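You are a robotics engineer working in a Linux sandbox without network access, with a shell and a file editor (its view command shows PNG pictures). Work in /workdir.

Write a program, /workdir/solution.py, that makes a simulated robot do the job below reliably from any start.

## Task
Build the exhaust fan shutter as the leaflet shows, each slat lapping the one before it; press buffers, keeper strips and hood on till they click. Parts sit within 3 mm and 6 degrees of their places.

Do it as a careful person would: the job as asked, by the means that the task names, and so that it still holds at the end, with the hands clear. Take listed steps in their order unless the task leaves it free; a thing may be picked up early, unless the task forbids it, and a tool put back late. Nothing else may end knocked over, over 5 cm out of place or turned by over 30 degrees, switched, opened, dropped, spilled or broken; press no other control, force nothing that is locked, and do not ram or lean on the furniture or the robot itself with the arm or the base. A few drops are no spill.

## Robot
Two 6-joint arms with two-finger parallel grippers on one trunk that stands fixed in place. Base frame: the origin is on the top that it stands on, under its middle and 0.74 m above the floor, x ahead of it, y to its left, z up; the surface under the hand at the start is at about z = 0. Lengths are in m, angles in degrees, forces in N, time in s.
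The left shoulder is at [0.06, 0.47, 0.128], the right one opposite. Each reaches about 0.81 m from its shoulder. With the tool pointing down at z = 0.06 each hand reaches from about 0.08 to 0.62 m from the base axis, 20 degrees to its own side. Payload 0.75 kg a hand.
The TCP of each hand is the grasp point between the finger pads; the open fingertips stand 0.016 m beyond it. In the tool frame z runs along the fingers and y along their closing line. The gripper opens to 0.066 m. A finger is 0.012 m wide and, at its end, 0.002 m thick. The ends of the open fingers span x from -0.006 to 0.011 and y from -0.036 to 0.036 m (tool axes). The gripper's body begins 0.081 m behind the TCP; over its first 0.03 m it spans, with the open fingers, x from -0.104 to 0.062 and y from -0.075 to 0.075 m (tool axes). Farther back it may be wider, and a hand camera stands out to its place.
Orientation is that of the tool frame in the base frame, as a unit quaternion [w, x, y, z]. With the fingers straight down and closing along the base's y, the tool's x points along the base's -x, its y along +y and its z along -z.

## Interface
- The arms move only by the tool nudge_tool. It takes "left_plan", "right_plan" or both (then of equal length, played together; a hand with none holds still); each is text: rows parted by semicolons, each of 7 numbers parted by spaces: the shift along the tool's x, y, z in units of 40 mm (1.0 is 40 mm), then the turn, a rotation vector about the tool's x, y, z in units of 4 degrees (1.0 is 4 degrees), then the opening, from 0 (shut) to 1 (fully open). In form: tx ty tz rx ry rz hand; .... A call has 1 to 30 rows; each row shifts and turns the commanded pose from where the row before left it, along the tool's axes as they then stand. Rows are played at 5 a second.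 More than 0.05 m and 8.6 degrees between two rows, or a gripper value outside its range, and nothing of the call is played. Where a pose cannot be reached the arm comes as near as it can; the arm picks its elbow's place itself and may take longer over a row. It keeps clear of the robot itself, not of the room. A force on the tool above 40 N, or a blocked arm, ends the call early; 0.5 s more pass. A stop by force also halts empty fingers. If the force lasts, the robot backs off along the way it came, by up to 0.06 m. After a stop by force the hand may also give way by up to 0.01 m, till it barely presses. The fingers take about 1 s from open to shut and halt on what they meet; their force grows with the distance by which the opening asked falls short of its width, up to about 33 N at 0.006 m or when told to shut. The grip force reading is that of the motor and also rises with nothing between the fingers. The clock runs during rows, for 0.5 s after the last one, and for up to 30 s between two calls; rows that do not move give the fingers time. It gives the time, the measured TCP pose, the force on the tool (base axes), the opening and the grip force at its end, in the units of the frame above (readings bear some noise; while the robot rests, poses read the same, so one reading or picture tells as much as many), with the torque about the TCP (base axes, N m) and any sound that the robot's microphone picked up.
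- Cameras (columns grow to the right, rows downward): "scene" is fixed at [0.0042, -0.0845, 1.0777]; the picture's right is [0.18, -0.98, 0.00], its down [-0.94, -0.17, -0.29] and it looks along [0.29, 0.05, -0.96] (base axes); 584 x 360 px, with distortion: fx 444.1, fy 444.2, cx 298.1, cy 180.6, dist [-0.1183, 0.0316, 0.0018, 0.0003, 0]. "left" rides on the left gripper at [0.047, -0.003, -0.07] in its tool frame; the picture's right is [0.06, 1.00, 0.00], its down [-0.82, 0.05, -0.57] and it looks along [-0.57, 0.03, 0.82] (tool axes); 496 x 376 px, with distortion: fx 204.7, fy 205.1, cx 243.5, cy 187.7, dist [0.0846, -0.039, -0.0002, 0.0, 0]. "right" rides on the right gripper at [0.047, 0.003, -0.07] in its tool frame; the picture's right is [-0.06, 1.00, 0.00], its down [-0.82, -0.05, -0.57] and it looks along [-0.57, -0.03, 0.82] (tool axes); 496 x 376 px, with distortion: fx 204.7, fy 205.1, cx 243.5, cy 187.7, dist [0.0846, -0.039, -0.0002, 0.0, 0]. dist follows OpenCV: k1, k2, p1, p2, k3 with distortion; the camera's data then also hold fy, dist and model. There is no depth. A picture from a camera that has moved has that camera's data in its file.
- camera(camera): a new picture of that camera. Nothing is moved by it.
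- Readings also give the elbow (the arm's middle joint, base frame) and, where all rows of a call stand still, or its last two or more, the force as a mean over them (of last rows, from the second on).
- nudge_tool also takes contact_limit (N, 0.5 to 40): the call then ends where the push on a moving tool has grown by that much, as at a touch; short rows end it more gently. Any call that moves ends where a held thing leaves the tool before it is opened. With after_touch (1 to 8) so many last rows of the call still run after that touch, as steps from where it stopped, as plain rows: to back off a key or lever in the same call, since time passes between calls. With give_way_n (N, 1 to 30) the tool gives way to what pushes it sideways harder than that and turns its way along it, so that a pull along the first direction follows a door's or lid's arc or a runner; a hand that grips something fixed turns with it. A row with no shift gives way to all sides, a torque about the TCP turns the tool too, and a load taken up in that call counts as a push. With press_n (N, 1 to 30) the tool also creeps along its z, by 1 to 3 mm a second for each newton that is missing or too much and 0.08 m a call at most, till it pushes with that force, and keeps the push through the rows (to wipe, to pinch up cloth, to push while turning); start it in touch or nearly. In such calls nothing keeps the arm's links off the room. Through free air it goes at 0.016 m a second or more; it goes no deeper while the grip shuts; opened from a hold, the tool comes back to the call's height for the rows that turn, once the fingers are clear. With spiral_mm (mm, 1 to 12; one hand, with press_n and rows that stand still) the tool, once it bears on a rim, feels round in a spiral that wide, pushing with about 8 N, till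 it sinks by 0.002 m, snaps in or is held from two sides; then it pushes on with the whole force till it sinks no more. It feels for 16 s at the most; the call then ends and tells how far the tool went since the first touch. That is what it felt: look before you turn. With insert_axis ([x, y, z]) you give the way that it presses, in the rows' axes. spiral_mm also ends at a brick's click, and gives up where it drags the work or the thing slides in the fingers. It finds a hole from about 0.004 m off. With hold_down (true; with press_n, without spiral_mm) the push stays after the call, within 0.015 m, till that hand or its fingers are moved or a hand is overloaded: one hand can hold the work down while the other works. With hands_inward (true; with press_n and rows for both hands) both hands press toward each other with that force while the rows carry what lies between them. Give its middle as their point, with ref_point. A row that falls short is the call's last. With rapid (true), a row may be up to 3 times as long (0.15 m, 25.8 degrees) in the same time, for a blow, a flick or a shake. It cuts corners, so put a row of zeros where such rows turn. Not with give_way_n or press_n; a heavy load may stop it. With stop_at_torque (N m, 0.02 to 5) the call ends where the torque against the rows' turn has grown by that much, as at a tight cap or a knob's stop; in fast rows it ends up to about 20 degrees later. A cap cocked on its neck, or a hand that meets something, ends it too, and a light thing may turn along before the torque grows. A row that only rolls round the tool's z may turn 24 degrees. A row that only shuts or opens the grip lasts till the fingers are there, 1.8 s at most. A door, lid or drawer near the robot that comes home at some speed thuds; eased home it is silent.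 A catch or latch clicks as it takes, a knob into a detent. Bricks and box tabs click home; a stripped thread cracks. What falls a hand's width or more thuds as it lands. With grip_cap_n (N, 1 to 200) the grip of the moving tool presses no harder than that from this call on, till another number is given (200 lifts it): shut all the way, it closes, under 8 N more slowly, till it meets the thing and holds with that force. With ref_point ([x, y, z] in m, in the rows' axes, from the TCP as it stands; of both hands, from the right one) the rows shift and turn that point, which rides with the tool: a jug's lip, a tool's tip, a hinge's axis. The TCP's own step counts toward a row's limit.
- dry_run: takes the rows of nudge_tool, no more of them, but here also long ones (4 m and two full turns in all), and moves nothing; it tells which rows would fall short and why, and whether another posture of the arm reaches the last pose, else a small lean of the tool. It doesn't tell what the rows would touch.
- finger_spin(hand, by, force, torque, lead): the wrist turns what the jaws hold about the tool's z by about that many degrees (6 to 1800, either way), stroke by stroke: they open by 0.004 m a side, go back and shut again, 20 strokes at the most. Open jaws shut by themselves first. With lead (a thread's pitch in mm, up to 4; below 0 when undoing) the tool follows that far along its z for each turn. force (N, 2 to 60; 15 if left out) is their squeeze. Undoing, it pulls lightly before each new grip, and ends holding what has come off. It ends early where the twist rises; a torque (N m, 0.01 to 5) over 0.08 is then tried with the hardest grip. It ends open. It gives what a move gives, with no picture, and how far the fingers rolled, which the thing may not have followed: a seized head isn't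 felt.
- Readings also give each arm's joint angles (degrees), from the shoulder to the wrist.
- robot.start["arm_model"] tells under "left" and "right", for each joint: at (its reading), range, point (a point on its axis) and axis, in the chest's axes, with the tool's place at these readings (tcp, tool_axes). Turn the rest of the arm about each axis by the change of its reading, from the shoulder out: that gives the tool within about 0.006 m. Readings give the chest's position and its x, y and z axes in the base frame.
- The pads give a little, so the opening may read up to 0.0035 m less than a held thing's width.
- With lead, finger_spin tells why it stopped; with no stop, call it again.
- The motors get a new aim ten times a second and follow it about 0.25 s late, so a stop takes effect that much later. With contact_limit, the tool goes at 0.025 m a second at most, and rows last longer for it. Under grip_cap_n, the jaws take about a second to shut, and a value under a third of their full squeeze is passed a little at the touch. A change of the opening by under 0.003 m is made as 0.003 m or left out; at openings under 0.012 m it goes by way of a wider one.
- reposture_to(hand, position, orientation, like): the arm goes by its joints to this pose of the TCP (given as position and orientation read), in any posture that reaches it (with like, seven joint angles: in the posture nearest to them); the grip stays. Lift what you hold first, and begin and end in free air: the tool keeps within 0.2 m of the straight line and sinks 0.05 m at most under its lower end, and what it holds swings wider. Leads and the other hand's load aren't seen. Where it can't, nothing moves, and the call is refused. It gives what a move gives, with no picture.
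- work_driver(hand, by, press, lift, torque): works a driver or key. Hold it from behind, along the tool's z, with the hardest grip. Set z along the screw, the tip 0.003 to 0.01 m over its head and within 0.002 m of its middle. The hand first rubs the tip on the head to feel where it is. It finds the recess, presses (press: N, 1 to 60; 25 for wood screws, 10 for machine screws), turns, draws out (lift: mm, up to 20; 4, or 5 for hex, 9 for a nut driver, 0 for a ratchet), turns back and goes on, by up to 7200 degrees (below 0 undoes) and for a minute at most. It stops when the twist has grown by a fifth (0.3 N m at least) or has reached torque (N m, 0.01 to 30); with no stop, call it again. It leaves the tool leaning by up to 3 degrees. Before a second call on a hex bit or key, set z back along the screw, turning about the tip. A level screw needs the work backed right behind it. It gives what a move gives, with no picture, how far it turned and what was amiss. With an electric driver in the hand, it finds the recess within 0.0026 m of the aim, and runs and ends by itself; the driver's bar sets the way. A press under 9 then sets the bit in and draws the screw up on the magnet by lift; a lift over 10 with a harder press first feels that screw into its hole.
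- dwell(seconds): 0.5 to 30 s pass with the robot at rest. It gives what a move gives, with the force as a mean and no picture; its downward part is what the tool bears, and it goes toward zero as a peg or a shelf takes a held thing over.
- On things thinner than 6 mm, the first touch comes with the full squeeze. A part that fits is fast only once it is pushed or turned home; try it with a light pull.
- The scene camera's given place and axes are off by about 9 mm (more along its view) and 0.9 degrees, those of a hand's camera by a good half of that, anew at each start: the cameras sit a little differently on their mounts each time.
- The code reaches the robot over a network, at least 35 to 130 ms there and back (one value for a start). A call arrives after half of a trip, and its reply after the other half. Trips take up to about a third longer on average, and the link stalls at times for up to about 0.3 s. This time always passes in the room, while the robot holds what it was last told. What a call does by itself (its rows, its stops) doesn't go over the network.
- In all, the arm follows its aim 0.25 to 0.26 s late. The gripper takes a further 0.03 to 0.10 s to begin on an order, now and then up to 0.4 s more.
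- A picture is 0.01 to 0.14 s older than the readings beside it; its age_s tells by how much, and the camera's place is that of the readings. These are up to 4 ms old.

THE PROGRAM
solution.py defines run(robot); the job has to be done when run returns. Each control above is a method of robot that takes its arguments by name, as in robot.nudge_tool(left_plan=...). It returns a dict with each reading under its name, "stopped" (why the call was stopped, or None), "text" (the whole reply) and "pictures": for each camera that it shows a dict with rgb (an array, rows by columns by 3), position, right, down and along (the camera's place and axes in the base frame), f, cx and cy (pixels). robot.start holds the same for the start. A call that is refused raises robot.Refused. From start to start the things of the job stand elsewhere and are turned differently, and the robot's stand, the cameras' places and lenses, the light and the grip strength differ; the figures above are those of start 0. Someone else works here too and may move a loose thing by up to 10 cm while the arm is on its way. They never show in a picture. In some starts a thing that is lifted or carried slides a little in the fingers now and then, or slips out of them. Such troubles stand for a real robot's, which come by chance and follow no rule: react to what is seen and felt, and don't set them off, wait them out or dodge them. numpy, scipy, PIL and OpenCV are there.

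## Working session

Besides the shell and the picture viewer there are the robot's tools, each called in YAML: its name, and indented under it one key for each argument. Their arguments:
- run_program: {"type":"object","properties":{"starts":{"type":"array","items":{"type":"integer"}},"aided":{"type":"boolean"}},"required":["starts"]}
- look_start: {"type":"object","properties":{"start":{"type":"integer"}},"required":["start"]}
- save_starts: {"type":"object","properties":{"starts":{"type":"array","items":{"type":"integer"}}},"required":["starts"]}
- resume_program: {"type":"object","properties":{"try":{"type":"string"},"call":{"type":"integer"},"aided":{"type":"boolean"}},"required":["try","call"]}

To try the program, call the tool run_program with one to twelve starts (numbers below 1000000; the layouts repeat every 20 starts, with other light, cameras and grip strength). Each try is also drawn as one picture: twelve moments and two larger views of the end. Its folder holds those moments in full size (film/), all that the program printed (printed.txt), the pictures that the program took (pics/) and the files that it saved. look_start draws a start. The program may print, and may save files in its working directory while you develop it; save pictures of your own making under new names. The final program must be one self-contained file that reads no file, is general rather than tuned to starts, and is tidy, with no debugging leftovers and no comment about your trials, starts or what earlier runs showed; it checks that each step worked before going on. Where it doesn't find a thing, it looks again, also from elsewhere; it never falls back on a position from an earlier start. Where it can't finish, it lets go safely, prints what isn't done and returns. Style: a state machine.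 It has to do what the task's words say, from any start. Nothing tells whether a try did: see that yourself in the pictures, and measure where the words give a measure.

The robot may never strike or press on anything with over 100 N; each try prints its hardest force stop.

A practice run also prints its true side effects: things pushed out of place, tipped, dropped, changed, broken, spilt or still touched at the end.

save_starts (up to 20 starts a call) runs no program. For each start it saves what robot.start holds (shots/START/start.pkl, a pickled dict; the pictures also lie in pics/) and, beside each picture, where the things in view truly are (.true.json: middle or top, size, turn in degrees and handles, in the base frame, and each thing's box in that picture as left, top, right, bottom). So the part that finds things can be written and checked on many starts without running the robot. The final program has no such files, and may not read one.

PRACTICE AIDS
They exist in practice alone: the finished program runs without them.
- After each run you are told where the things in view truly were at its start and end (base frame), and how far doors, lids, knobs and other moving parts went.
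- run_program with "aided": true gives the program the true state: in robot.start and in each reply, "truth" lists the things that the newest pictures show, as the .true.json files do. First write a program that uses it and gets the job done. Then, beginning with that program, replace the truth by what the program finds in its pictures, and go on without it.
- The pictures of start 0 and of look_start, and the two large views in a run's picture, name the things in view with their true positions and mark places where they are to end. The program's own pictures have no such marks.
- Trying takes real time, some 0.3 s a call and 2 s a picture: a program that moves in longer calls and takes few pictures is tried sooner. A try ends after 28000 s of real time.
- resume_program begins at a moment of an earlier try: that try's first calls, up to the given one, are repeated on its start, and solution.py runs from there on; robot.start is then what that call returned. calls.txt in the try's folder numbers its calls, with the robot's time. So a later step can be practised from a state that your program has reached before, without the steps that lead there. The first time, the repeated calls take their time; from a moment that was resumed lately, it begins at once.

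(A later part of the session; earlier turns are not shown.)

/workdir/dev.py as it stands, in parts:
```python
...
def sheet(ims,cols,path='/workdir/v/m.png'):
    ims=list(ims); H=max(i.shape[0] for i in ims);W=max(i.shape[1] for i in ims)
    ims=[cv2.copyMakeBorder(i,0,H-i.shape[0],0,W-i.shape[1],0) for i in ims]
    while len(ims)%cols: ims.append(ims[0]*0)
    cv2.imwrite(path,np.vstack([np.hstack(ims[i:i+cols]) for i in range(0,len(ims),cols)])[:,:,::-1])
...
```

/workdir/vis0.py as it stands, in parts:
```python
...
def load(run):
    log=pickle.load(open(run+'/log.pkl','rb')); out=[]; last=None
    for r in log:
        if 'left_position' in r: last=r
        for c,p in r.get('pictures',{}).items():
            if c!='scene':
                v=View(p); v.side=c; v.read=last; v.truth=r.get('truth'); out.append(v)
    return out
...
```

```bash
cd /workdir; sed -n '/RESUMED/,$p' runs/015_start7/printed.txt | sed "s/\['stops so far[^]]*\]//" | cut -c1-150 | grep -v -e 'see far' -e 'see near' -e '^down' | head -150; python - <<'E'
import cv2,glob
from dev import sheet
f=sorted(glob.glob('runs/015_start7/o*.png'))
sheet([cv2.resize(cv2.imread(f[i])[:,:,::-1],None,fx=.6,fy=.6,interpolation=cv2.INTER_AREA) for i in (9,10,11,22,23,25,28,29,31)],3)
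E
```

```text
=====RESUMED None 210.3
  seated m0.98 [ 0.3  2.   0.8  1.9 -0.6 -0.1]
grip t 238.2 [-0.5  0.3  0.3  0.1  0.2  0.1] F [0.0, -0.4, 4.2] w 0.0359 33.0  
  held n333 m0.94 w0.90 c1.00 [ 0.4 -0.1 -2.9 -1.6  2.3 -0.4]
  held n334 m0.95 w0.92 c0.95 [-0.   0.1 -0.1  0.   0.  -0. ]
  see frame n187 m0.93 w0.88 c1.00 s1.7 [ 2.1  1.   0.1 -0.1 -0.2  0.3] 
  rel by picture [ 4.6 -3.6 43.1 -0.8  0.2 -0.1] by model [ 3.8 -3.4 43.  -0.7  0.2 -0.1]
  settle False 8 [ 0.6 -1.7  0.2 -0.5  0.  -0.1]
  held n334 m0.89 w0.78 c0.91 [ 0.  -0.  -0.3 -0.3 -0.1  0.1]
  see frame n173 m0.89 w0.59 c0.87 s0.7 [ 0.2  0.3 -0.4 -0.   0.1  0.1] 
  rel by picture [ 0.5  1.9 11.3  0.5 -0.3 -0.2] by model [-0.6  1.7 11.4  0.6 -0.1 -0.1]
in 8.3 255.7 [-0.2  1.4  9.1  1.  -0.1 -0.2] F [1.4, -2.5, -0.4] [0.06, 0.0, -0.04] 0.0359 
in 6.1 256.7 [ 0.   0.3  5.8  1.1 -0.   0.1] F [1.8, -3.3, 0.4] [0.03, 0.17, 0.02] 0.0359 
in 4.0 257.7 [-0.  -0.2  4.3  1.1  0.1  0.3] F [1.3, -2.9, -1.8] [0.02, 0.03, 0.02] 0.0359 
open 260.5 [-0.4 -0.5  4.4  1.1  0.2  0.1] F [0.3, 0.4, -0.6] [-0.09, 0.0, 0.02] 0.0449 
  seated m0.93 [ 0.3  0.  -1.9 -5.3 -1.9 -0.1]
grip t 272.3 [ 0.6 -0.4 -0.3  0.  -0.  -0.6] F [-0.7, -0.2, 1.7] w 0.0358 33.1  
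  held n313 m0.95 w0.92 c1.00 [ 0.8  0.8 -0.   0.2  0.   0.5]
  held n314 m0.92 w0.83 c0.98 [ 0.   0.  -0.  -0.1 -0.  -0. ]
  see frame n359 m0.88 w0.56 c0.97 s0.6 [ 0.3 -0.1 -0.2 -0.   0.   0.1] 
  rel by picture [ 0.4 -1.8 41.9 -0.8  0.2  0.2] by model [-0.2 -2.  41.5 -0.6  0.3  0.2]
  settle True 4 [-0.3  0.3  0.3 -0.3  0.4  0.2]
  held n312 m0.91 w0.81 c0.97 [-0.1  0.  -0.  -0.6 -0.2 -0. ]
  see frame n349 m0.89 w0.72 c0.92 s0.6 [-0.2  0.3 -0.  -0.  -0.1  0.1] 
  rel by picture [ 1.2  0.  11.8  0.8 -0.7  0.4] by model [ 0.3 -0.1 11.4  0.9 -0.6  0.3]
in 8.2 285.7 [ 0.2 -0.3  8.   1.1 -0.  -0.2] F [1.1, -3.6, -1.3] [0.07, 0.06, 0.0] 0.0358 
in 5.0 286.7 [-0.3  0.7  5.5  1.7  0.3 -0.2] F [2.3, -3.6, -0.8] [0.05, 0.03, 0.0] 0.0358 
in 4.0 287.7 [-0.   0.2  3.6  1.8  0.3 -0.2] F [0.4, -3.0, -0.8] [0.0, 0.02, 0.06] 0.0358 
open 290.5 [-0.1  0.1  4.   1.8  0.2  0.1] F [0.4, 1.0, -0.4] [-0.03, -0.04, -0.03] 0.0448 
  seated m0.91 [ 0.5 -0.2 -4.1 -4.7 -3.3 -0.2]
grip t 302.2 [-0.3  0.7 -0.9  0.1  0.1  0.3] F [-0.9, 0.4, 2.8] w 0.0358 33.1  
  held n338 m0.94 w0.91 c1.00 [ 0.9 -0.   0.1  0.   0.  -0. ]
  held n339 m0.92 w0.83 c0.97 [-0.1  0.  -0.   0.2 -0.   0. ]
  see frame n405 m0.87 w0.65 c0.98 s1.3 [ 0.1 -0.3  0.2 -0.1  0.1  0.1] 
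  rel by picture [ 1.1 -1.8 42.5 -1.3  0.6 -0.4] by model [ 0.3 -2.  41.9 -1.1  0.5 -0.4]
  settle True 1 [-0.   0.2  0.  -0.2  0.2  0.1]
  held n313 m0.88 w0.72 c0.94 [ 0.   0.1 -0.5  0.7 -0.1 -0. ]
  see frame n383 m0.91 w0.77 c0.94 s1.0 [-0.3  0.1 -0.1  0.2 -0.1 -0. ] 
  rel by picture [ 0.8  0.2 11.4 -0.4 -0.5  0.2] by model [-0.   0.  11.5 -0.4 -0.3  0.2]
in 8.4 313.0 [-0.1  0.6 10.4 -0.1 -0.2  0.2] F [1.7, -3.5, -0.1] [0.05, 0.0, -0.02] 0.0358 
in 7.3 314.0 [-0.1  0.3  6.3  0.3 -0.1  0.1] F [1.8, -3.3, -0.7] [0.04, -0.01, -0.03] 0.0358 
in 4.0 315.0 [-0.4  0.8  6.3  0.4 -0.   0.1] F [2.1, -3.4, 0.1] [0.06, -0.02, -0.03] 0.0358 
in 4.0 316.0 [ 0.4 -0.5  4.   0.4 -0.1 -0. ] F [1.0, -3.7, 2.7] [0.13, -0.03, 0.04] 0.0358 
open 318.8 [ 0.7  0.8  4.3  0.9 -0.2 -0.4] F [-1.1, -0.4, 1.5] [-0.01, -0.01, 0.02] 0.0448 
  seated m0.88 [ 1.  -0.7 -3.5 -4.1 -2.2 -0.1]
grip t 331.7 [-0.7  0.8 -0.3  0.1  0.2  0.2] F [-0.8, 0.3, 3.2] w 0.0358 33.4  
  held n340 m0.91 w0.83 c0.97 [ 0.6 -0.3 -0.1  0.2  0.  -0.5]
  held n341 m0.93 w0.84 c0.99 [-0.   0.1 -0.  -0.3 -0.  -0.1]
  see frame n315 m0.87 w0.74 c0.96 s2.7 [ 0.  -0.1  0.8 -0.1  0.4  0.3] 
  rel by picture [-0.4  1.2 41.1 -1.2  0.7 -0.1] by model [-1.3  0.4 40.7 -0.8  0.7 -0. ]
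  settle False 8 [ 0.2 -0.1  0.2 -0.5  0.2 -0. ]
  held n340 m0.92 w0.86 c0.97 [-0.1  0.  -0.   0.2  0.   0. ]
  see frame n368 m0.90 w0.73 c1.00 s0.7 [-0.4  0.1 -0.1  0.1 -0.  -0.1] 
  rel by picture [ 0.6  0.5 11.3  0.2 -0.2 -0.2] by model [-0.1  0.2 11.3  0.3 -0.1 -0.1]
in 8.2 348.4 [-0.3  0.2  6.8 -0.1 -0.2  0. ] F [-2.0, 3.5, -0.6] [-0.08, -0.04, 0.0] 0.0358 
in 4.0 349.4 [-0.4  0.6  5.5 -0.1 -0.2  0. ] F [-0.8, 0.6, -0.9] [-0.04, 0.01, -0.02] 0.0358 
in 4.0 350.4 [-0.4  0.6  5.  -0.1 -0.2  0. ] F [-0.2, 0.8, 0.5] [0.0, -0.01, 0.01] 0.0358 
in 4.0 351.4 [-0.8 -0.8  3.7 -0.5 -0.1  0. ] F [-0.7, 1.7, 0.4] [-0.15, -0.02, -0.02] 0.0358 
open 354.1 [-0.9 -0.9  4.2 -0.6 -0.1 -0.1] F [-1.0, 1.1, -0.9] [-0.02, 0.03, 0.02] 0.0448 
  seated m0.88 [-0.1 -0.4 -0.2 -3.6  0.1 -0.6]
grip t 368.6 [-0.4 -0.4  0.  -0.2  0.2  0.1] F [1.8, -1.0, -0.4] w 0.0359 32.7  
  held n340 m0.93 w0.84 c0.97 [ 0.3  0.  -0.3 -0.7 -0.2 -0.3]
  held n313 m0.94 w0.89 c0.99 [ 0.1 -0.   0.  -0.1 -0.1  0.1]
  see frame n242 m0.92 w0.74 c1.00 s0.8 [-0.3  0.1  0.   0.1 -0.1 -0.1] 
  rel by picture [-0.8 -1.5 41.5 -1.   0.3 -0.3] by model [-1.5 -1.7 41.4 -1.   0.4 -0.2]
  settle False 8 [-0.6  0.8  0.1 -0.8 -0.2 -0. ]
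  held n313 m0.95 w0.91 c0.97 [-0.  -0.   0.1  0.1  0.   0. ]
  see frame n314 m0.87 w0.76 c1.00 s0.9 [-0.3  0.2 -0.3  0.1 -0.  -0.1] 
  rel by picture [ 1.6 -0.3 10.7  0.8  0.  -0.1] by model [ 0.6 -0.6 10.8  0.8  0.2 -0. ]
in 7.9 386.0 [-0.4 -0.1  9.4  1.2  0.1 -0.1] F [2.5, -3.4, 0.0] [0.05, -0.03, 0.01] 0.0359 
in 6.4 387.0 [ 0.7  0.   5.7  1.5 -0.  -0.1] F [1.7, -4.9, -1.1] [0.06, -0.05, -0.02] 0.0359 
in 4.0 388.0 [ 0.3  0.1  4.4  1.7 -0.  -0.1] F [1.5, -4.0, 0.1] [0.07, 0.0, 0.02] 0.0359 
open 390.8 [ 0.1 -0.7  4.6  1.6 -0.1  0. ] F [0.7, 0.5, -0.3] [0.09, 0.02, 0.01] 0.0446 
  seated m0.86 [ 0.8  0.9  1.3 -3.1 -2.3 -0.5]
grip t 410.6 [-0.8 -1.7 -0.7 -0.3  0.1 -0.4] F [0.3, 0.3, 5.3] w 0.0168 33.0  
  held n161 m0.91 w0.88 c0.83 [ 0.5 -1.  -1.9  0.   0.8  0. ]
  held n161 m0.88 w0.66 c0.99 [ 0.  -0.1 -0.1  0.5  0.1  0. ]
  see frame n148 m0.91 w0.81 c0.86 s3.2 [-0.5 -2.1 -1.8  0.  -0.   0.1] 
  rel by picture [-18.2  62.8  42.7   0.9   1.2  -8. ] by model [-19.4  65.9  42.7   1.1   1.1  -8.3]
  settle False 1 [ 15.1 -64.7  31.6  -1.1  -1.1  -8.3]
  held n163 m0.84 w0.49 c0.99 [ 0.  -0.1  0.   0.4  0.   0. ]
  see frame n148 m0.92 w0.87 c0.88 s2.6 [-0.3 -1.6 -1.4  0.1 -0.1  0.1] 
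  rel by picture [-18.4  62.4  42.9   1.    1.5  -8. ] by model [-19.9  64.8  43.1   1.2   1.5  -8.3]
in 40.6 419.5 [-19.8  64.6  43.2   1.2   1.5  -8.3] F [-0.9, -1.8, -0.4] [0.1, 0.0, -0.01] 0.0168 
in 40.7 420.3 [-19.9  64.5  43.3   1.1   1.5  -8.3] F [0.2, -2.3, -0.1] [0.07, -0.01, 0.03] 0.0168 
in 40.8 421.1 [-19.9  64.4  43.3   1.1   1.5  -8.2] F [0.1, -1.7, -1.0] [0.06, -0.01, 0.04] 0.0168 
in 40.8 421.9 [-19.8  64.3  43.3   1.1   1.5  -8.1] F [1.0, -2.2, -0.9] [0.04, -0.01, 0.0] 0.0168 
in 40.8 422.7 [-19.8  64.2  43.5   1.1   1.5  -8.1] F [-0.7, -2.1, -1.1] [0.09, 0.02, 0.01] 0.0168 
in 41.0 423.5 [-19.8  64.2  43.5   1.1   1.5  -8.1] F [-0.8, -1.4, -1.3] [0.04, -0.02, -0.01] 0.0168 
in 41.0 424.2 [-19.8  64.   43.5   1.1   1.5  -8.1] F [-0.7, -2.1, -0.8] [0.04, 0.02, 0.01] 0.0168 
in 41.0 425.1 [-19.8  64.   43.5   1.1   1.5  -8.1] F [-0.2, -2.4, -1.4] [0.05, 0.0, -0.01] 0.0168 
in 41.0 425.9 [-19.8  64.   43.5   1.1   1.5  -8.1] F [0.9, -1.3, -0.3] [0.01, -0.03, -0.02] 0.0168 
in 41.0 426.6 [-19.8  63.9  43.5   1.1   1.5  -8.1] F [-1.1, -1.9, -0.2] [0.01, 0.01, -0.02] 0.0168 
in 41.0 427.4 [-19.8  63.9  43.5   1.1   1.5  -8.1] F [0.0, -0.4, -1.1] [0.02, 0.03, 0.04] 0.0168 
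in 41.0 428.2 [-19.8  63.8  43.5   1.1   1.5  -8.1] F [-0.4, -2.2, -0.6] [0.03, 0.03, -0.01] 0.0168 
push 10 429.6 [-19.6  64.   43.2   1.2   1.6  -7.9] F [0.2, -1.4, 0.5] [0.0, 0.05, 0.01] 0.0168 
push 18 431.0 [-19.2  65.3  37.8   2.    1.4  -7.8] F [0.6, -0.4, -0.7] [0.08, -0.02, -0.02] 0.0168 
push 26 432.4 [-17.9  68.8  27.2   3.7   1.   -7.5] F [-0.2, 0.2, -0.3] [0.05, -0.03, 0.02] 0.0168 
push 34 433.8 [-16.4  72.5  14.4   5.4   0.6  -7.5] F [0.7, 0.8, 3.3] [0.32, 0.0, -0.03] 0.0168 
push 42 435.0 [-15.4  75.2   4.2   6.6   0.4  -7.5] F [0.1, 0.6, 4.9] [0.25, 0.06, -0.01] 0.0168 
push 50 435.8 [-14.2  78.   -2.3   7.5   0.1  -7.4] F [0.5, 0.7, 4.3] [0.26, -0.04, -0.03] 0.0169 
push 58 437.2 [-13.2  84.5 -17.4   9.2  -0.2  -7.3] F [1.4, 2.2, 32.4] [-0.05, 0.15, 0.01] 0.017 
open 440.4 [-12.1  85.7 -18.2   9.6  -0.4  -7.3] F [-1.0, 0.5, -0.2] [0.02, -0.02, 0.0] 0.0349 
  seated m0.40 [ 0.2  0.4 -2.1  0.4 -3.2 -0.5]
grip t 452.6 [-1.3 -0.6 -0.6 -0.3  0.6  0.1] F [-0.9, 1.2, 4.2] w 0.0168 33.0  
  held n178 m0.90 w0.84 c0.73 [-0.8 -0.3  1.2  0.2 -1.  -0.4]
  held n178 m0.93 w0.90 c0.87 [-0.  -0.1  0.4  0.8 -0.3  0.1]
  see frame n83 m0.56 w0.11 c0.78 s2.6 [ 0.1 -1.7  0.   0.6 -0.1  0.1] REJ
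  settle True 6 [-0.5 -0.2 -0.7  0.5 -0.3 -0. ]
  held n181 m0.94 w0.93 c0.89 [ 0.   0.  -0.  -0.7 -0.9  0.2]
  see frame n111 m0.91 w0.60 c1.00 s4.5 [ 0.4 -2.9 -1.8  0.3 -0.4 -0.1] 
  rel by picture [ 1.6 -4.2 11.2 -1.6 -0.7 -0.2] by model [ 0.5 -0.8 11.7 -1.3 -0.4 -0.3]
in 8.0 467.1 [-1.   0.6  8.2 -0.2  1.2 -0.4] F [-1.5, -4.0, 3.0] [0.31, -0.02, -0.02] 0.0168 
in 5.1 468.2 [-1.   0.6  8.2 -0.2  1.2 -0.5] F [-1.5, -3.2, 8.0] [-0.09, 0.06, -0.04] 0.0168 
push 10 469.6 [-1.   0.6  8.2 -0.1  1.1 -0.4] F [-1.9, -4.5, 9.6] [0.17, -0.01, -0.01] 0.0168 
push 18 471.0 [-1.   0.6  8.2 -0.1  1.2 -0.4] F [-0.7, -3.5, 16.5] [0.16, 0.01, -0.05] 0.0168 
push 26 472.4 [-0.9  0.8  8.2  0.   1.1 -0.4] F [-2.3, -1.3, 22.7] [0.08, 0.02, -0.08] 0.0168 
push 34 473.7 [-0.8  0.8  8.2  0.   1.1 -0.4] F [0.2, -1.6, 30.9] [-0.1, 0.0, -0.02] 0.0168 
open 477.4 [-0.9  0.4  7.9 -0.   1.2 -0.4] F [1.2, 1.6, 0.0] [-0.07, 0.03, 0.01] 0.0348 
  seated m0.95 [ 0.7 -0.3  7.8 -0.8  0.1 -0.6]
grip t 493.4 [-0.6 -0.5  0.1 -0.3 -0.4  0. ] F [1.7, 2.0, -0.4] w 0.017 32.6  
  held n288 m0.91 w0.75 c0.93 [ 0.6  0.5  0.2  0.2 -0.8  1.2]
  held n291 m0.93 w0.84 c0.97 [ 0.2  0.1 -0.  -0.1  0.1 -0. ]
  see frame n32 m0.52 w0.05 c0.00 s2.0 [-1.3 -0.8  0.7  0.1 -0.2  0. ] REJ
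  settle True 6 [ 0.5  0.2 -0.2 -0.   0.3 -0.1]
  held n282 m0.91 w0.80 c0.99 [ 0.2  0.  -0.2  0.6  2.5 -0.6]
  see frame n26 m0.37 w0.00 c0.00 s2.1 [ 0.1  1.  -1.1 -0.2  0.1 -0. ] REJ
in 9.5 509.1 [-0.5 -0.2 12.3  1.1 -0.6  0.6] F [0.5, -1.0, 12.7] [-0.02, 0.33, -0.01] 0.017 
push 10 510.5 [-0.6 -0.2 12.3  1.1 -0.5  0.7] F [1.1, 1.1, 12.2] [0.01, 0.22, -0.03] 0.017 
push 18 511.9 [-0.6 -0.1 12.3  0.9 -0.5  0.9] F [2.1, 0.7, 17.4] [-0.01, 0.09, -0.03] 0.017 
push 26 513.3 [-0.6  0.1 12.3  0.9 -0.4  0.9] F [1.7, 0.0, 23.6] [0.02, -0.07, 0.0] 0.017 
push 34 514.7 [-0.6  0.3 12.2  0.9 -0.5  1.1] F [1.0, 0.3, 29.9] [0.07, -0.03, -0.06] 0.017 
push 37 516.1 [-0.8  0.6 12.2  1.  -0.5  1.3] F [-0.3, -2.2, 30.2] [0.13, -0.05, -0.06] 0.017 
open 519.7 [-0.7  0.9 12.2  0.9 -0.6  1.7] F [0.1, -0.4, -0.7] [0.08, -0.02, 0.02] 0.035 
  seated m0.93 [-0.4  0.7 11.5 -8.9 -1.6  1.8]
```

View /workdir/v/m.png

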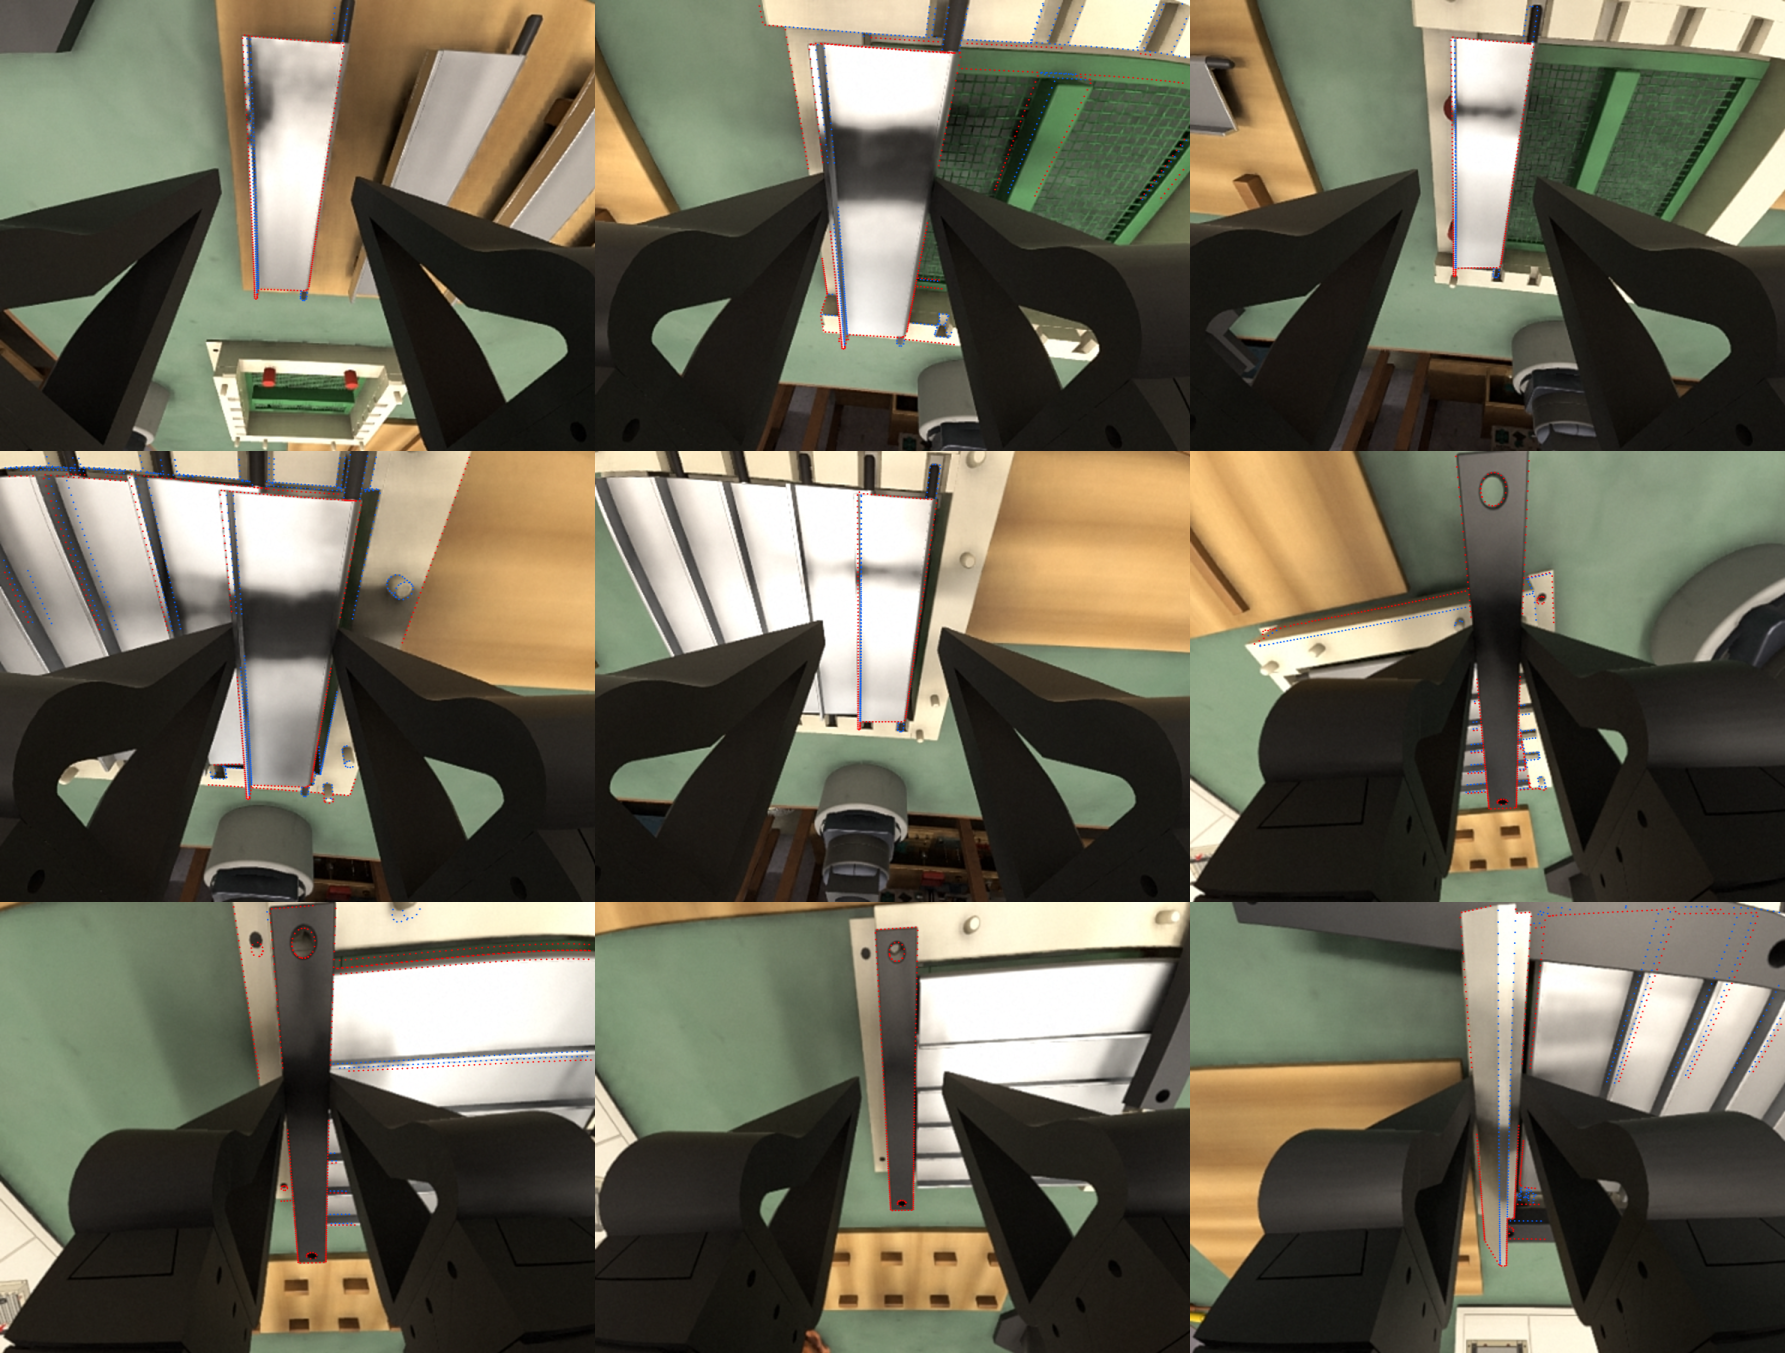

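```bash
cd /workdir; python - <<'E'
import pickle
L=pickle.load(open('runs/015_start7/log.pkl','rb'))
for i,(n,k,r) in enumerate(L):
    t=r['text'] if 'text' in r else ''
    ex=[l for l in t.split('\n') if l and not l.startswith(('left_','right_','t:','chest','stops so','left joints','right joints'))]
    if n=='nudge_tool' and ex: print(i,r['t'],r['stopped'],ex,r['right_position'],r['right_joint angles'])
last=None
for i,(n,k,r) in enumerate(L):
    for t in r.get('truth') or []:
        if t['name']=='shutter frame' and (t['centre'],t['yaw'])!=last: last=(t['centre'],t['yaw']); print(i,last)
for t in L[-3][2]['truth']+L[-1][2].get('truth',[]): print(t)
print([(i,t['centre'],t['tilt']) for i,(n,k,r) in enumerate(L) if n=='camera' and i>280 for t in r['truth'] if t['name']=='shutter slat' and t['centre'][1]<0][:12])
E
python - <<'E'
import cv2
im=cv2.imread('/workdir/runs/015_start7/film.png'); print(im.shape)
E
```

```text
136 185.0 stopped in row 1 (right hand): the force on the tool passed its limit at 50 N (the readings are from after the stop); the commanded pose is now the measured one ['stopped in row 1 (right hand): the force on the tool passed its limit at 50 N (the readings are from after the stop); the commanded pose is now the measured one'] [0.2093, -0.2583, 0.0174] [46.6, 4.9, 0.0, 130.1, 12.6, 57.6, 40.5]
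152 204.8 None ['heard: snap'] [0.2696, 0.1031, 0.0376] [68.6, 51.4, 0.0, 45.4, 4.4, 71.4, 161.6]
304 416.4 None ["right hand out of reach, approached as far as the arm can: row 17 (row 17: the arm would meet the robot's body; short by 0.033 m and 4.0 degrees)"] [0.1627, -0.0639, 0.0929] [76.7, 16.9, 0.0, 93.6, -2.1, 71.3, -1.9]
306 417.5 None ["right hand out of reach, approached as far as the arm can: row 1 (row 1: the arm would meet the robot's body; short by 0.008 m and 1.0 degrees)"] [0.1629, -0.0634, 0.0933] [76.7, 17.0, 0.0, 93.4, -2.1, 71.4, -1.9]
307 418.3 None ["right hand out of reach, approached as far as the arm can: row 1 (row 1: the arm would meet the robot's body; short by 0.04 m and 4.0 degrees)"] [0.1631, -0.0633, 0.0933] [76.7, 17.0, 0.0, 93.4, -2.1, 71.4, -1.9]
309 419.5 None ["right hand out of reach, approached as far as the arm can: row 1 (row 1: the arm would meet the robot's body; short by 0.033 m and 4.0 degrees)"] [0.1631, -0.0631, 0.0934] [76.8, 17.0, 0.0, 93.4, -2.1, 71.4, -1.9]
310 420.3 None ["right hand out of reach, approached as far as the arm can: row 1 (row 1: the arm would meet the robot's body; short by 0.032 m and 4.0 degrees)"] [0.1631, -0.063, 0.0935] [76.8, 17.0, 0.0, 93.3, -2.1, 71.4, -1.9]
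311 421.1 None ["right hand out of reach, approached as far as the arm can: row 1 (row 1: the arm would meet the robot's body; short by 0.033 m and 4.0 degrees)"] [0.1631, -0.0629, 0.0935] [76.8, 17.0, 0.0, 93.3, -2.1, 71.4, -2.0]
312 421.9 None ["right hand out of reach, approached as far as the arm can: row 1 (row 1: the arm would meet the robot's body; short by 0.031 m and 4.0 degrees)"] [0.1631, -0.0628, 0.0935] [76.8, 17.0, 0.0, 93.3, -2.1, 71.4, -2.0]
313 422.7 None ["right hand out of reach, approached as far as the arm can: row 1 (row 1: the arm would meet the robot's body; short by 0.033 m and 4.0 degrees)"] [0.1631, -0.0627, 0.0937] [76.8, 17.1, 0.0, 93.3, -2.2, 71.5, -2.0]
314 423.5 None ["right hand out of reach, approached as far as the arm can: row 1 (row 1: the arm would meet the robot's body; short by 0.033 m and 4.0 degrees)"] [0.1631, -0.0627, 0.0937] [76.8, 17.1, 0.0, 93.3, -2.2, 71.5, -2.0]
315 424.2 None ["right hand out of reach, approached as far as the arm can: row 1 (row 1: the arm would meet the robot's body; short by 0.034 m and 4.0 degrees)"] [0.1631, -0.0626, 0.0937] [76.8, 17.1, 0.0, 93.2, -2.2, 71.5, -2.0]
316 425.1 None ["right hand out of reach, approached as far as the arm can: row 1 (row 1: the arm would meet the robot's body; short by 0.033 m and 4.0 degrees)"] [0.1631, -0.0625, 0.0937] [76.8, 17.1, 0.0, 93.2, -2.2, 71.5, -2.0]
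317 425.9 None ["right hand out of reach, approached as far as the arm can: row 1 (row 1: the arm would meet the robot's body; short by 0.033 m and 4.0 degrees)"] [0.1631, -0.0625, 0.0937] [76.8, 17.1, 0.0, 93.2, -2.2, 71.5, -2.0]
318 426.6 None ["right hand out of reach, approached as far as the arm can: row 1 (row 1: the arm would meet the robot's body; short by 0.033 m and 4.0 degrees)"] [0.1631, -0.0624, 0.0937] [76.8, 17.1, 0.0, 93.2, -2.2, 71.5, -2.0]
319 427.4 None ["right hand out of reach, approached as far as the arm can: row 1 (row 1: the arm would meet the robot's body; short by 0.033 m and 4.0 degrees)"] [0.1631, -0.0624, 0.0937] [76.8, 17.1, 0.0, 93.2, -2.2, 71.5, -2.0]
320 428.2 None ["right hand out of reach, approached as far as the arm can: row 1 (row 1: the arm would meet the robot's body; short by 0.034 m and 4.0 degrees)"] [0.1631, -0.0623, 0.0937] [76.8, 17.1, 0.0, 93.2, -2.2, 71.5, -2.0]
325 435.0 None ["right hand out of reach, approached as far as the arm can: row 3 (row 3: the arm would meet the robot's body; short by 0.006 m and 1.0 degrees)"] [0.1594, -0.0721, 0.0576] [76.9, 21.5, 0.0, 94.2, -1.9, 71.7, -2.5]
326 435.8 None ["right hand out of reach, approached as far as the arm can: row 1 (row 1: the arm would meet the robot's body; short by 0.006 m and 1.0 degrees)"] [0.1583, -0.0747, 0.0516] [76.9, 22.0, 0.0, 94.6, -1.8, 71.6, -2.7]
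0 ([0.285, 0.072, 0.022], -101.0)
16 ([0.284, 0.072, 0.022], -101.0)
18 ([0.283, 0.075, 0.029], -100.0)
20 ([0.285, 0.073, 0.076], -101.0)
22 ([0.225, 0.036, 0.08], 179.0)
24 ([0.224, 0.035, 0.026], 179.0)
25 ([0.224, 0.035, 0.023], 180.0)
26 ([0.225, 0.035, 0.022], 180.0)
118 ([0.224, 0.035, 0.022], 180.0)
120 ([0.225, 0.034, 0.022], 180.0)
149 ([0.224, 0.034, 0.022], 180.0)
153 ([0.224, 0.033, 0.022], 179.0)
290 ([0.224, 0.032, 0.022], 179.0)
{'name': 'shutter frame', 'centre': [0.224, 0.032, 0.022], 'size': [0.212, 0.192, 0.043], 'yaw': 179.0, 'tilt': 0, 'foot_top_z': [0.0, 0.043]}
{'name': 'shutter slat', 'centre': [0.224, 0.094, 0.034], 'size': [0.161, 0.037, 0.014], 'yaw': 179.0, 'tilt': 6, 'foot_top_z': [0.025, 0.043]}
{'name': 'shutter slat', 'centre': [0.224, 0.066, 0.033], 'size': [0.161, 0.037, 0.014], 'yaw': 179.0, 'tilt': 4, 'foot_top_z': [0.025, 0.042]}
{'name': 'shutter slat', 'centre': [0.223, 0.038, 0.033], 'size': [0.161, 0.037, 0.014], 'yaw': 179.0, 'tilt': 4, 'foot_top_z': [0.025, 0.041]}
{'name': 'shutter slat', 'centre': [0.224, 0.01, 0.033], 'size': [0.161, 0.037, 0.014], 'yaw': 179.0, 'tilt': 4, 'foot_top_z': [0.025, 0.041]}
{'name': 'shutter slat', 'centre': [0.222, -0.018, 0.036], 'size': [0.161, 0.037, 0.014], 'yaw': 179.0, 'tilt': 1, 'foot_top_z': [0.027, 0.044]}
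{'name': 'insect screen', 'centre': [0.223, 0.031, 0.012], 'size': [0.137, 0.141, 0.016], 'yaw': 179.0, 'tilt': 0, 'foot_top_z': [0.004, 0.02]}
{'name': 'keeper strip', 'centre': [0.155, -0.05, 0.042], 'size': [0.018, 0.176, 0.012], 'yaw': -8.0, 'tilt': 9, 'foot_top_z': [0.022, 0.062]}
{'name': 'keeper strip', 'centre': [0.305, 0.034, 0.049], 'size': [0.018, 0.176, 0.012], 'yaw': -1.0, 'tilt': 0, 'foot_top_z': [0.043, 0.055]}
{'name': 'rain hood', 'centre': [0.225, -0.055, 0.063], 'size': [0.138, 0.018, 0.036], 'yaw': -179.0, 'tilt': 10, 'foot_top_z': [0.041, 0.085]}
{'name': 'slat board', 'centre': [0.326, 0.305, 0.011], 'size': [0.18, 0.32, 0.021], 'yaw': -92.0, 'tilt': 0, 'foot_top_z': [0.0, 0.021]}
{'name': 'trim board', 'centre': [0.351, -0.205, 0.008], 'size': [0.27, 0.28, 0.016], 'yaw': -90.0, 'tilt': 0, 'foot_top_z': [0.0, 0.016]}
{'name': 'brown plug', 'centre': [0.525, -0.218, 0.006], 'size': [0.012, 0.012, 0.054], 'yaw': 0.0, 'tilt': 90, 'foot_top_z': [0.0, 0.012]}
{'name': 'yellow plug', 'centre': [0.554, -0.218, 0.006], 'size': [0.012, 0.012, 0.054], 'yaw': 0.0, 'tilt': 90, 'foot_top_z': [-0.001, 0.013]}
{'name': 'orange work shirt', 'centre': [0.552, 0.542, 0.044], 'corners': [[0.477, 0.605, 0.061], [0.481, 0.452, 0.003], [0.7, 0.477, 0.007], [0.653, 0.627, 0.002]], 'top_z': 0.144, 'own_corners': [[0.56, 0.448, 0.003], [0.533, 0.552, 0.002], [0.681, 0.461, 0.012], [0.493, 0.473, 0.001]], 'lies_open': 0.12, 'neck': [0.584, 0.652, 0.004]}
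{'name': 'leaflet', 'centre': [0.634, 0.102, 0.133], 'size': [0.42, 0.193, 0.265], 'yaw': -92.0, 'tilt': 0, 'foot_top_z': [0.0, 0.265]}
{'name': 'shutter frame', 'centre': [0.224, 0.032, 0.022], 'size': [0.212, 0.192, 0.043], 'yaw': 179.0, 'tilt': 0, 'foot_top_z': [0.0, 0.043]}
{'name': 'shutter slat', 'centre': [0.224, 0.094, 0.034], 'size': [0.161, 0.037, 0.014], 'yaw': 179.0, 'tilt': 6, 'foot_top_z': [0.025, 0.043]}
{'name': 'shutter slat', 'centre': [0.224, 0.066, 0.033], 'size': [0.161, 0.037, 0.014], 'yaw': 179.0, 'tilt': 4, 'foot_top_z': [0.025, 0.042]}
{'name': 'shutter slat', 'centre': [0.223, 0.038, 0.033], 'size': [0.161, 0.037, 0.014], 'yaw': 179.0, 'tilt': 4, 'foot_top_z': [0.025, 0.041]}
{'name': 'shutter slat', 'centre': [0.224, 0.01, 0.033], 'size': [0.161, 0.037, 0.014], 'yaw': 179.0, 'tilt': 4, 'foot_top_z': [0.025, 0.041]}
{'name': 'shutter slat', 'centre': [0.222, -0.018, 0.036], 'size': [0.161, 0.037, 0.014], 'yaw': 179.0, 'tilt': 1, 'foot_top_z': [0.027, 0.044]}
{'name': 'insect screen', 'centre': [0.223, 0.031, 0.012], 'size': [0.137, 0.141, 0.016], 'yaw': 179.0, 'tilt': 0, 'foot_top_z': [0.004, 0.02]}
{'name': 'keeper strip', 'centre': [0.155, -0.05, 0.042], 'size': [0.018, 0.176, 0.012], 'yaw': -8.0, 'tilt': 9, 'foot_top_z': [0.022, 0.062]}
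{'name': 'keeper strip', 'centre': [0.305, 0.034, 0.049], 'size': [0.018, 0.176, 0.012], 'yaw': -1.0, 'tilt': 0, 'foot_top_z': [0.043, 0.055]}
{'name': 'rain hood', 'centre': [0.225, -0.055, 0.063], 'size': [0.138, 0.018, 0.036], 'yaw': -179.0, 'tilt': 10, 'foot_top_z': [0.041, 0.085]}
{'name': 'slat board', 'centre': [0.326, 0.305, 0.011], 'size': [0.18, 0.32, 0.021], 'yaw': -92.0, 'tilt': 0, 'foot_top_z': [0.0, 0.021]}
{'name': 'trim board', 'centre': [0.351, -0.205, 0.008], 'size': [0.27, 0.28, 0.016], 'yaw': -90.0, 'tilt': 0, 'foot_top_z': [0.0, 0.016]}
{'name': 'brown plug', 'centre': [0.525, -0.218, 0.006], 'size': [0.012, 0.012, 0.054], 'yaw': 0.0, 'tilt': 90, 'foot_top_z': [0.0, 0.012]}
{'name': 'yellow plug', 'centre': [0.554, -0.218, 0.006], 'size': [0.012, 0.012, 0.054], 'yaw': 0.0, 'tilt': 90, 'foot_top_z': [-0.001, 0.013]}
{'name': 'orange work shirt', 'centre': [0.552, 0.542, 0.044], 'corners': [[0.477, 0.605, 0.061], [0.481, 0.452, 0.003], [0.7, 0.477, 0.007], [0.653, 0.627, 0.002]], 'top_z': 0.144, 'own_corners': [[0.56, 0.448, 0.003], [0.533, 0.552, 0.002], [0.681, 0.461, 0.012], [0.493, 0.473, 0.001]], 'lies_open': 0.12, 'neck': [0.584, 0.652, 0.004]}
{'name': 'brown lead', 'centre': [0.525, -0.345, 0.003], 'corners': [[0.525, -0.243, 0.006], [0.525, -0.447, 0.006], [0.525, -0.447, 0.006], [0.525, -0.243, 0.006]], 'top_z': 0.006}
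[(285, [0.222, -0.017, 0.044], 3), (292, [0.222, -0.018, 0.035], 4), (296, [0.222, -0.018, 0.035], 4), (298, [0.222, -0.018, 0.035], 4), (303, [0.222, -0.018, 0.035], 4), (305, [0.222, -0.018, 0.035], 4), (308, [0.222, -0.018, 0.035], 4), (331, [0.222, -0.018, 0.035], 4), (333, [0.222, -0.018, 0.035], 4), (335, [0.222, -0.018, 0.035], 4), (340, [0.222, -0.018, 0.035], 4), (342, [0.222, -0.018, 0.035], 4)]
(1000, 1280, 3)
```

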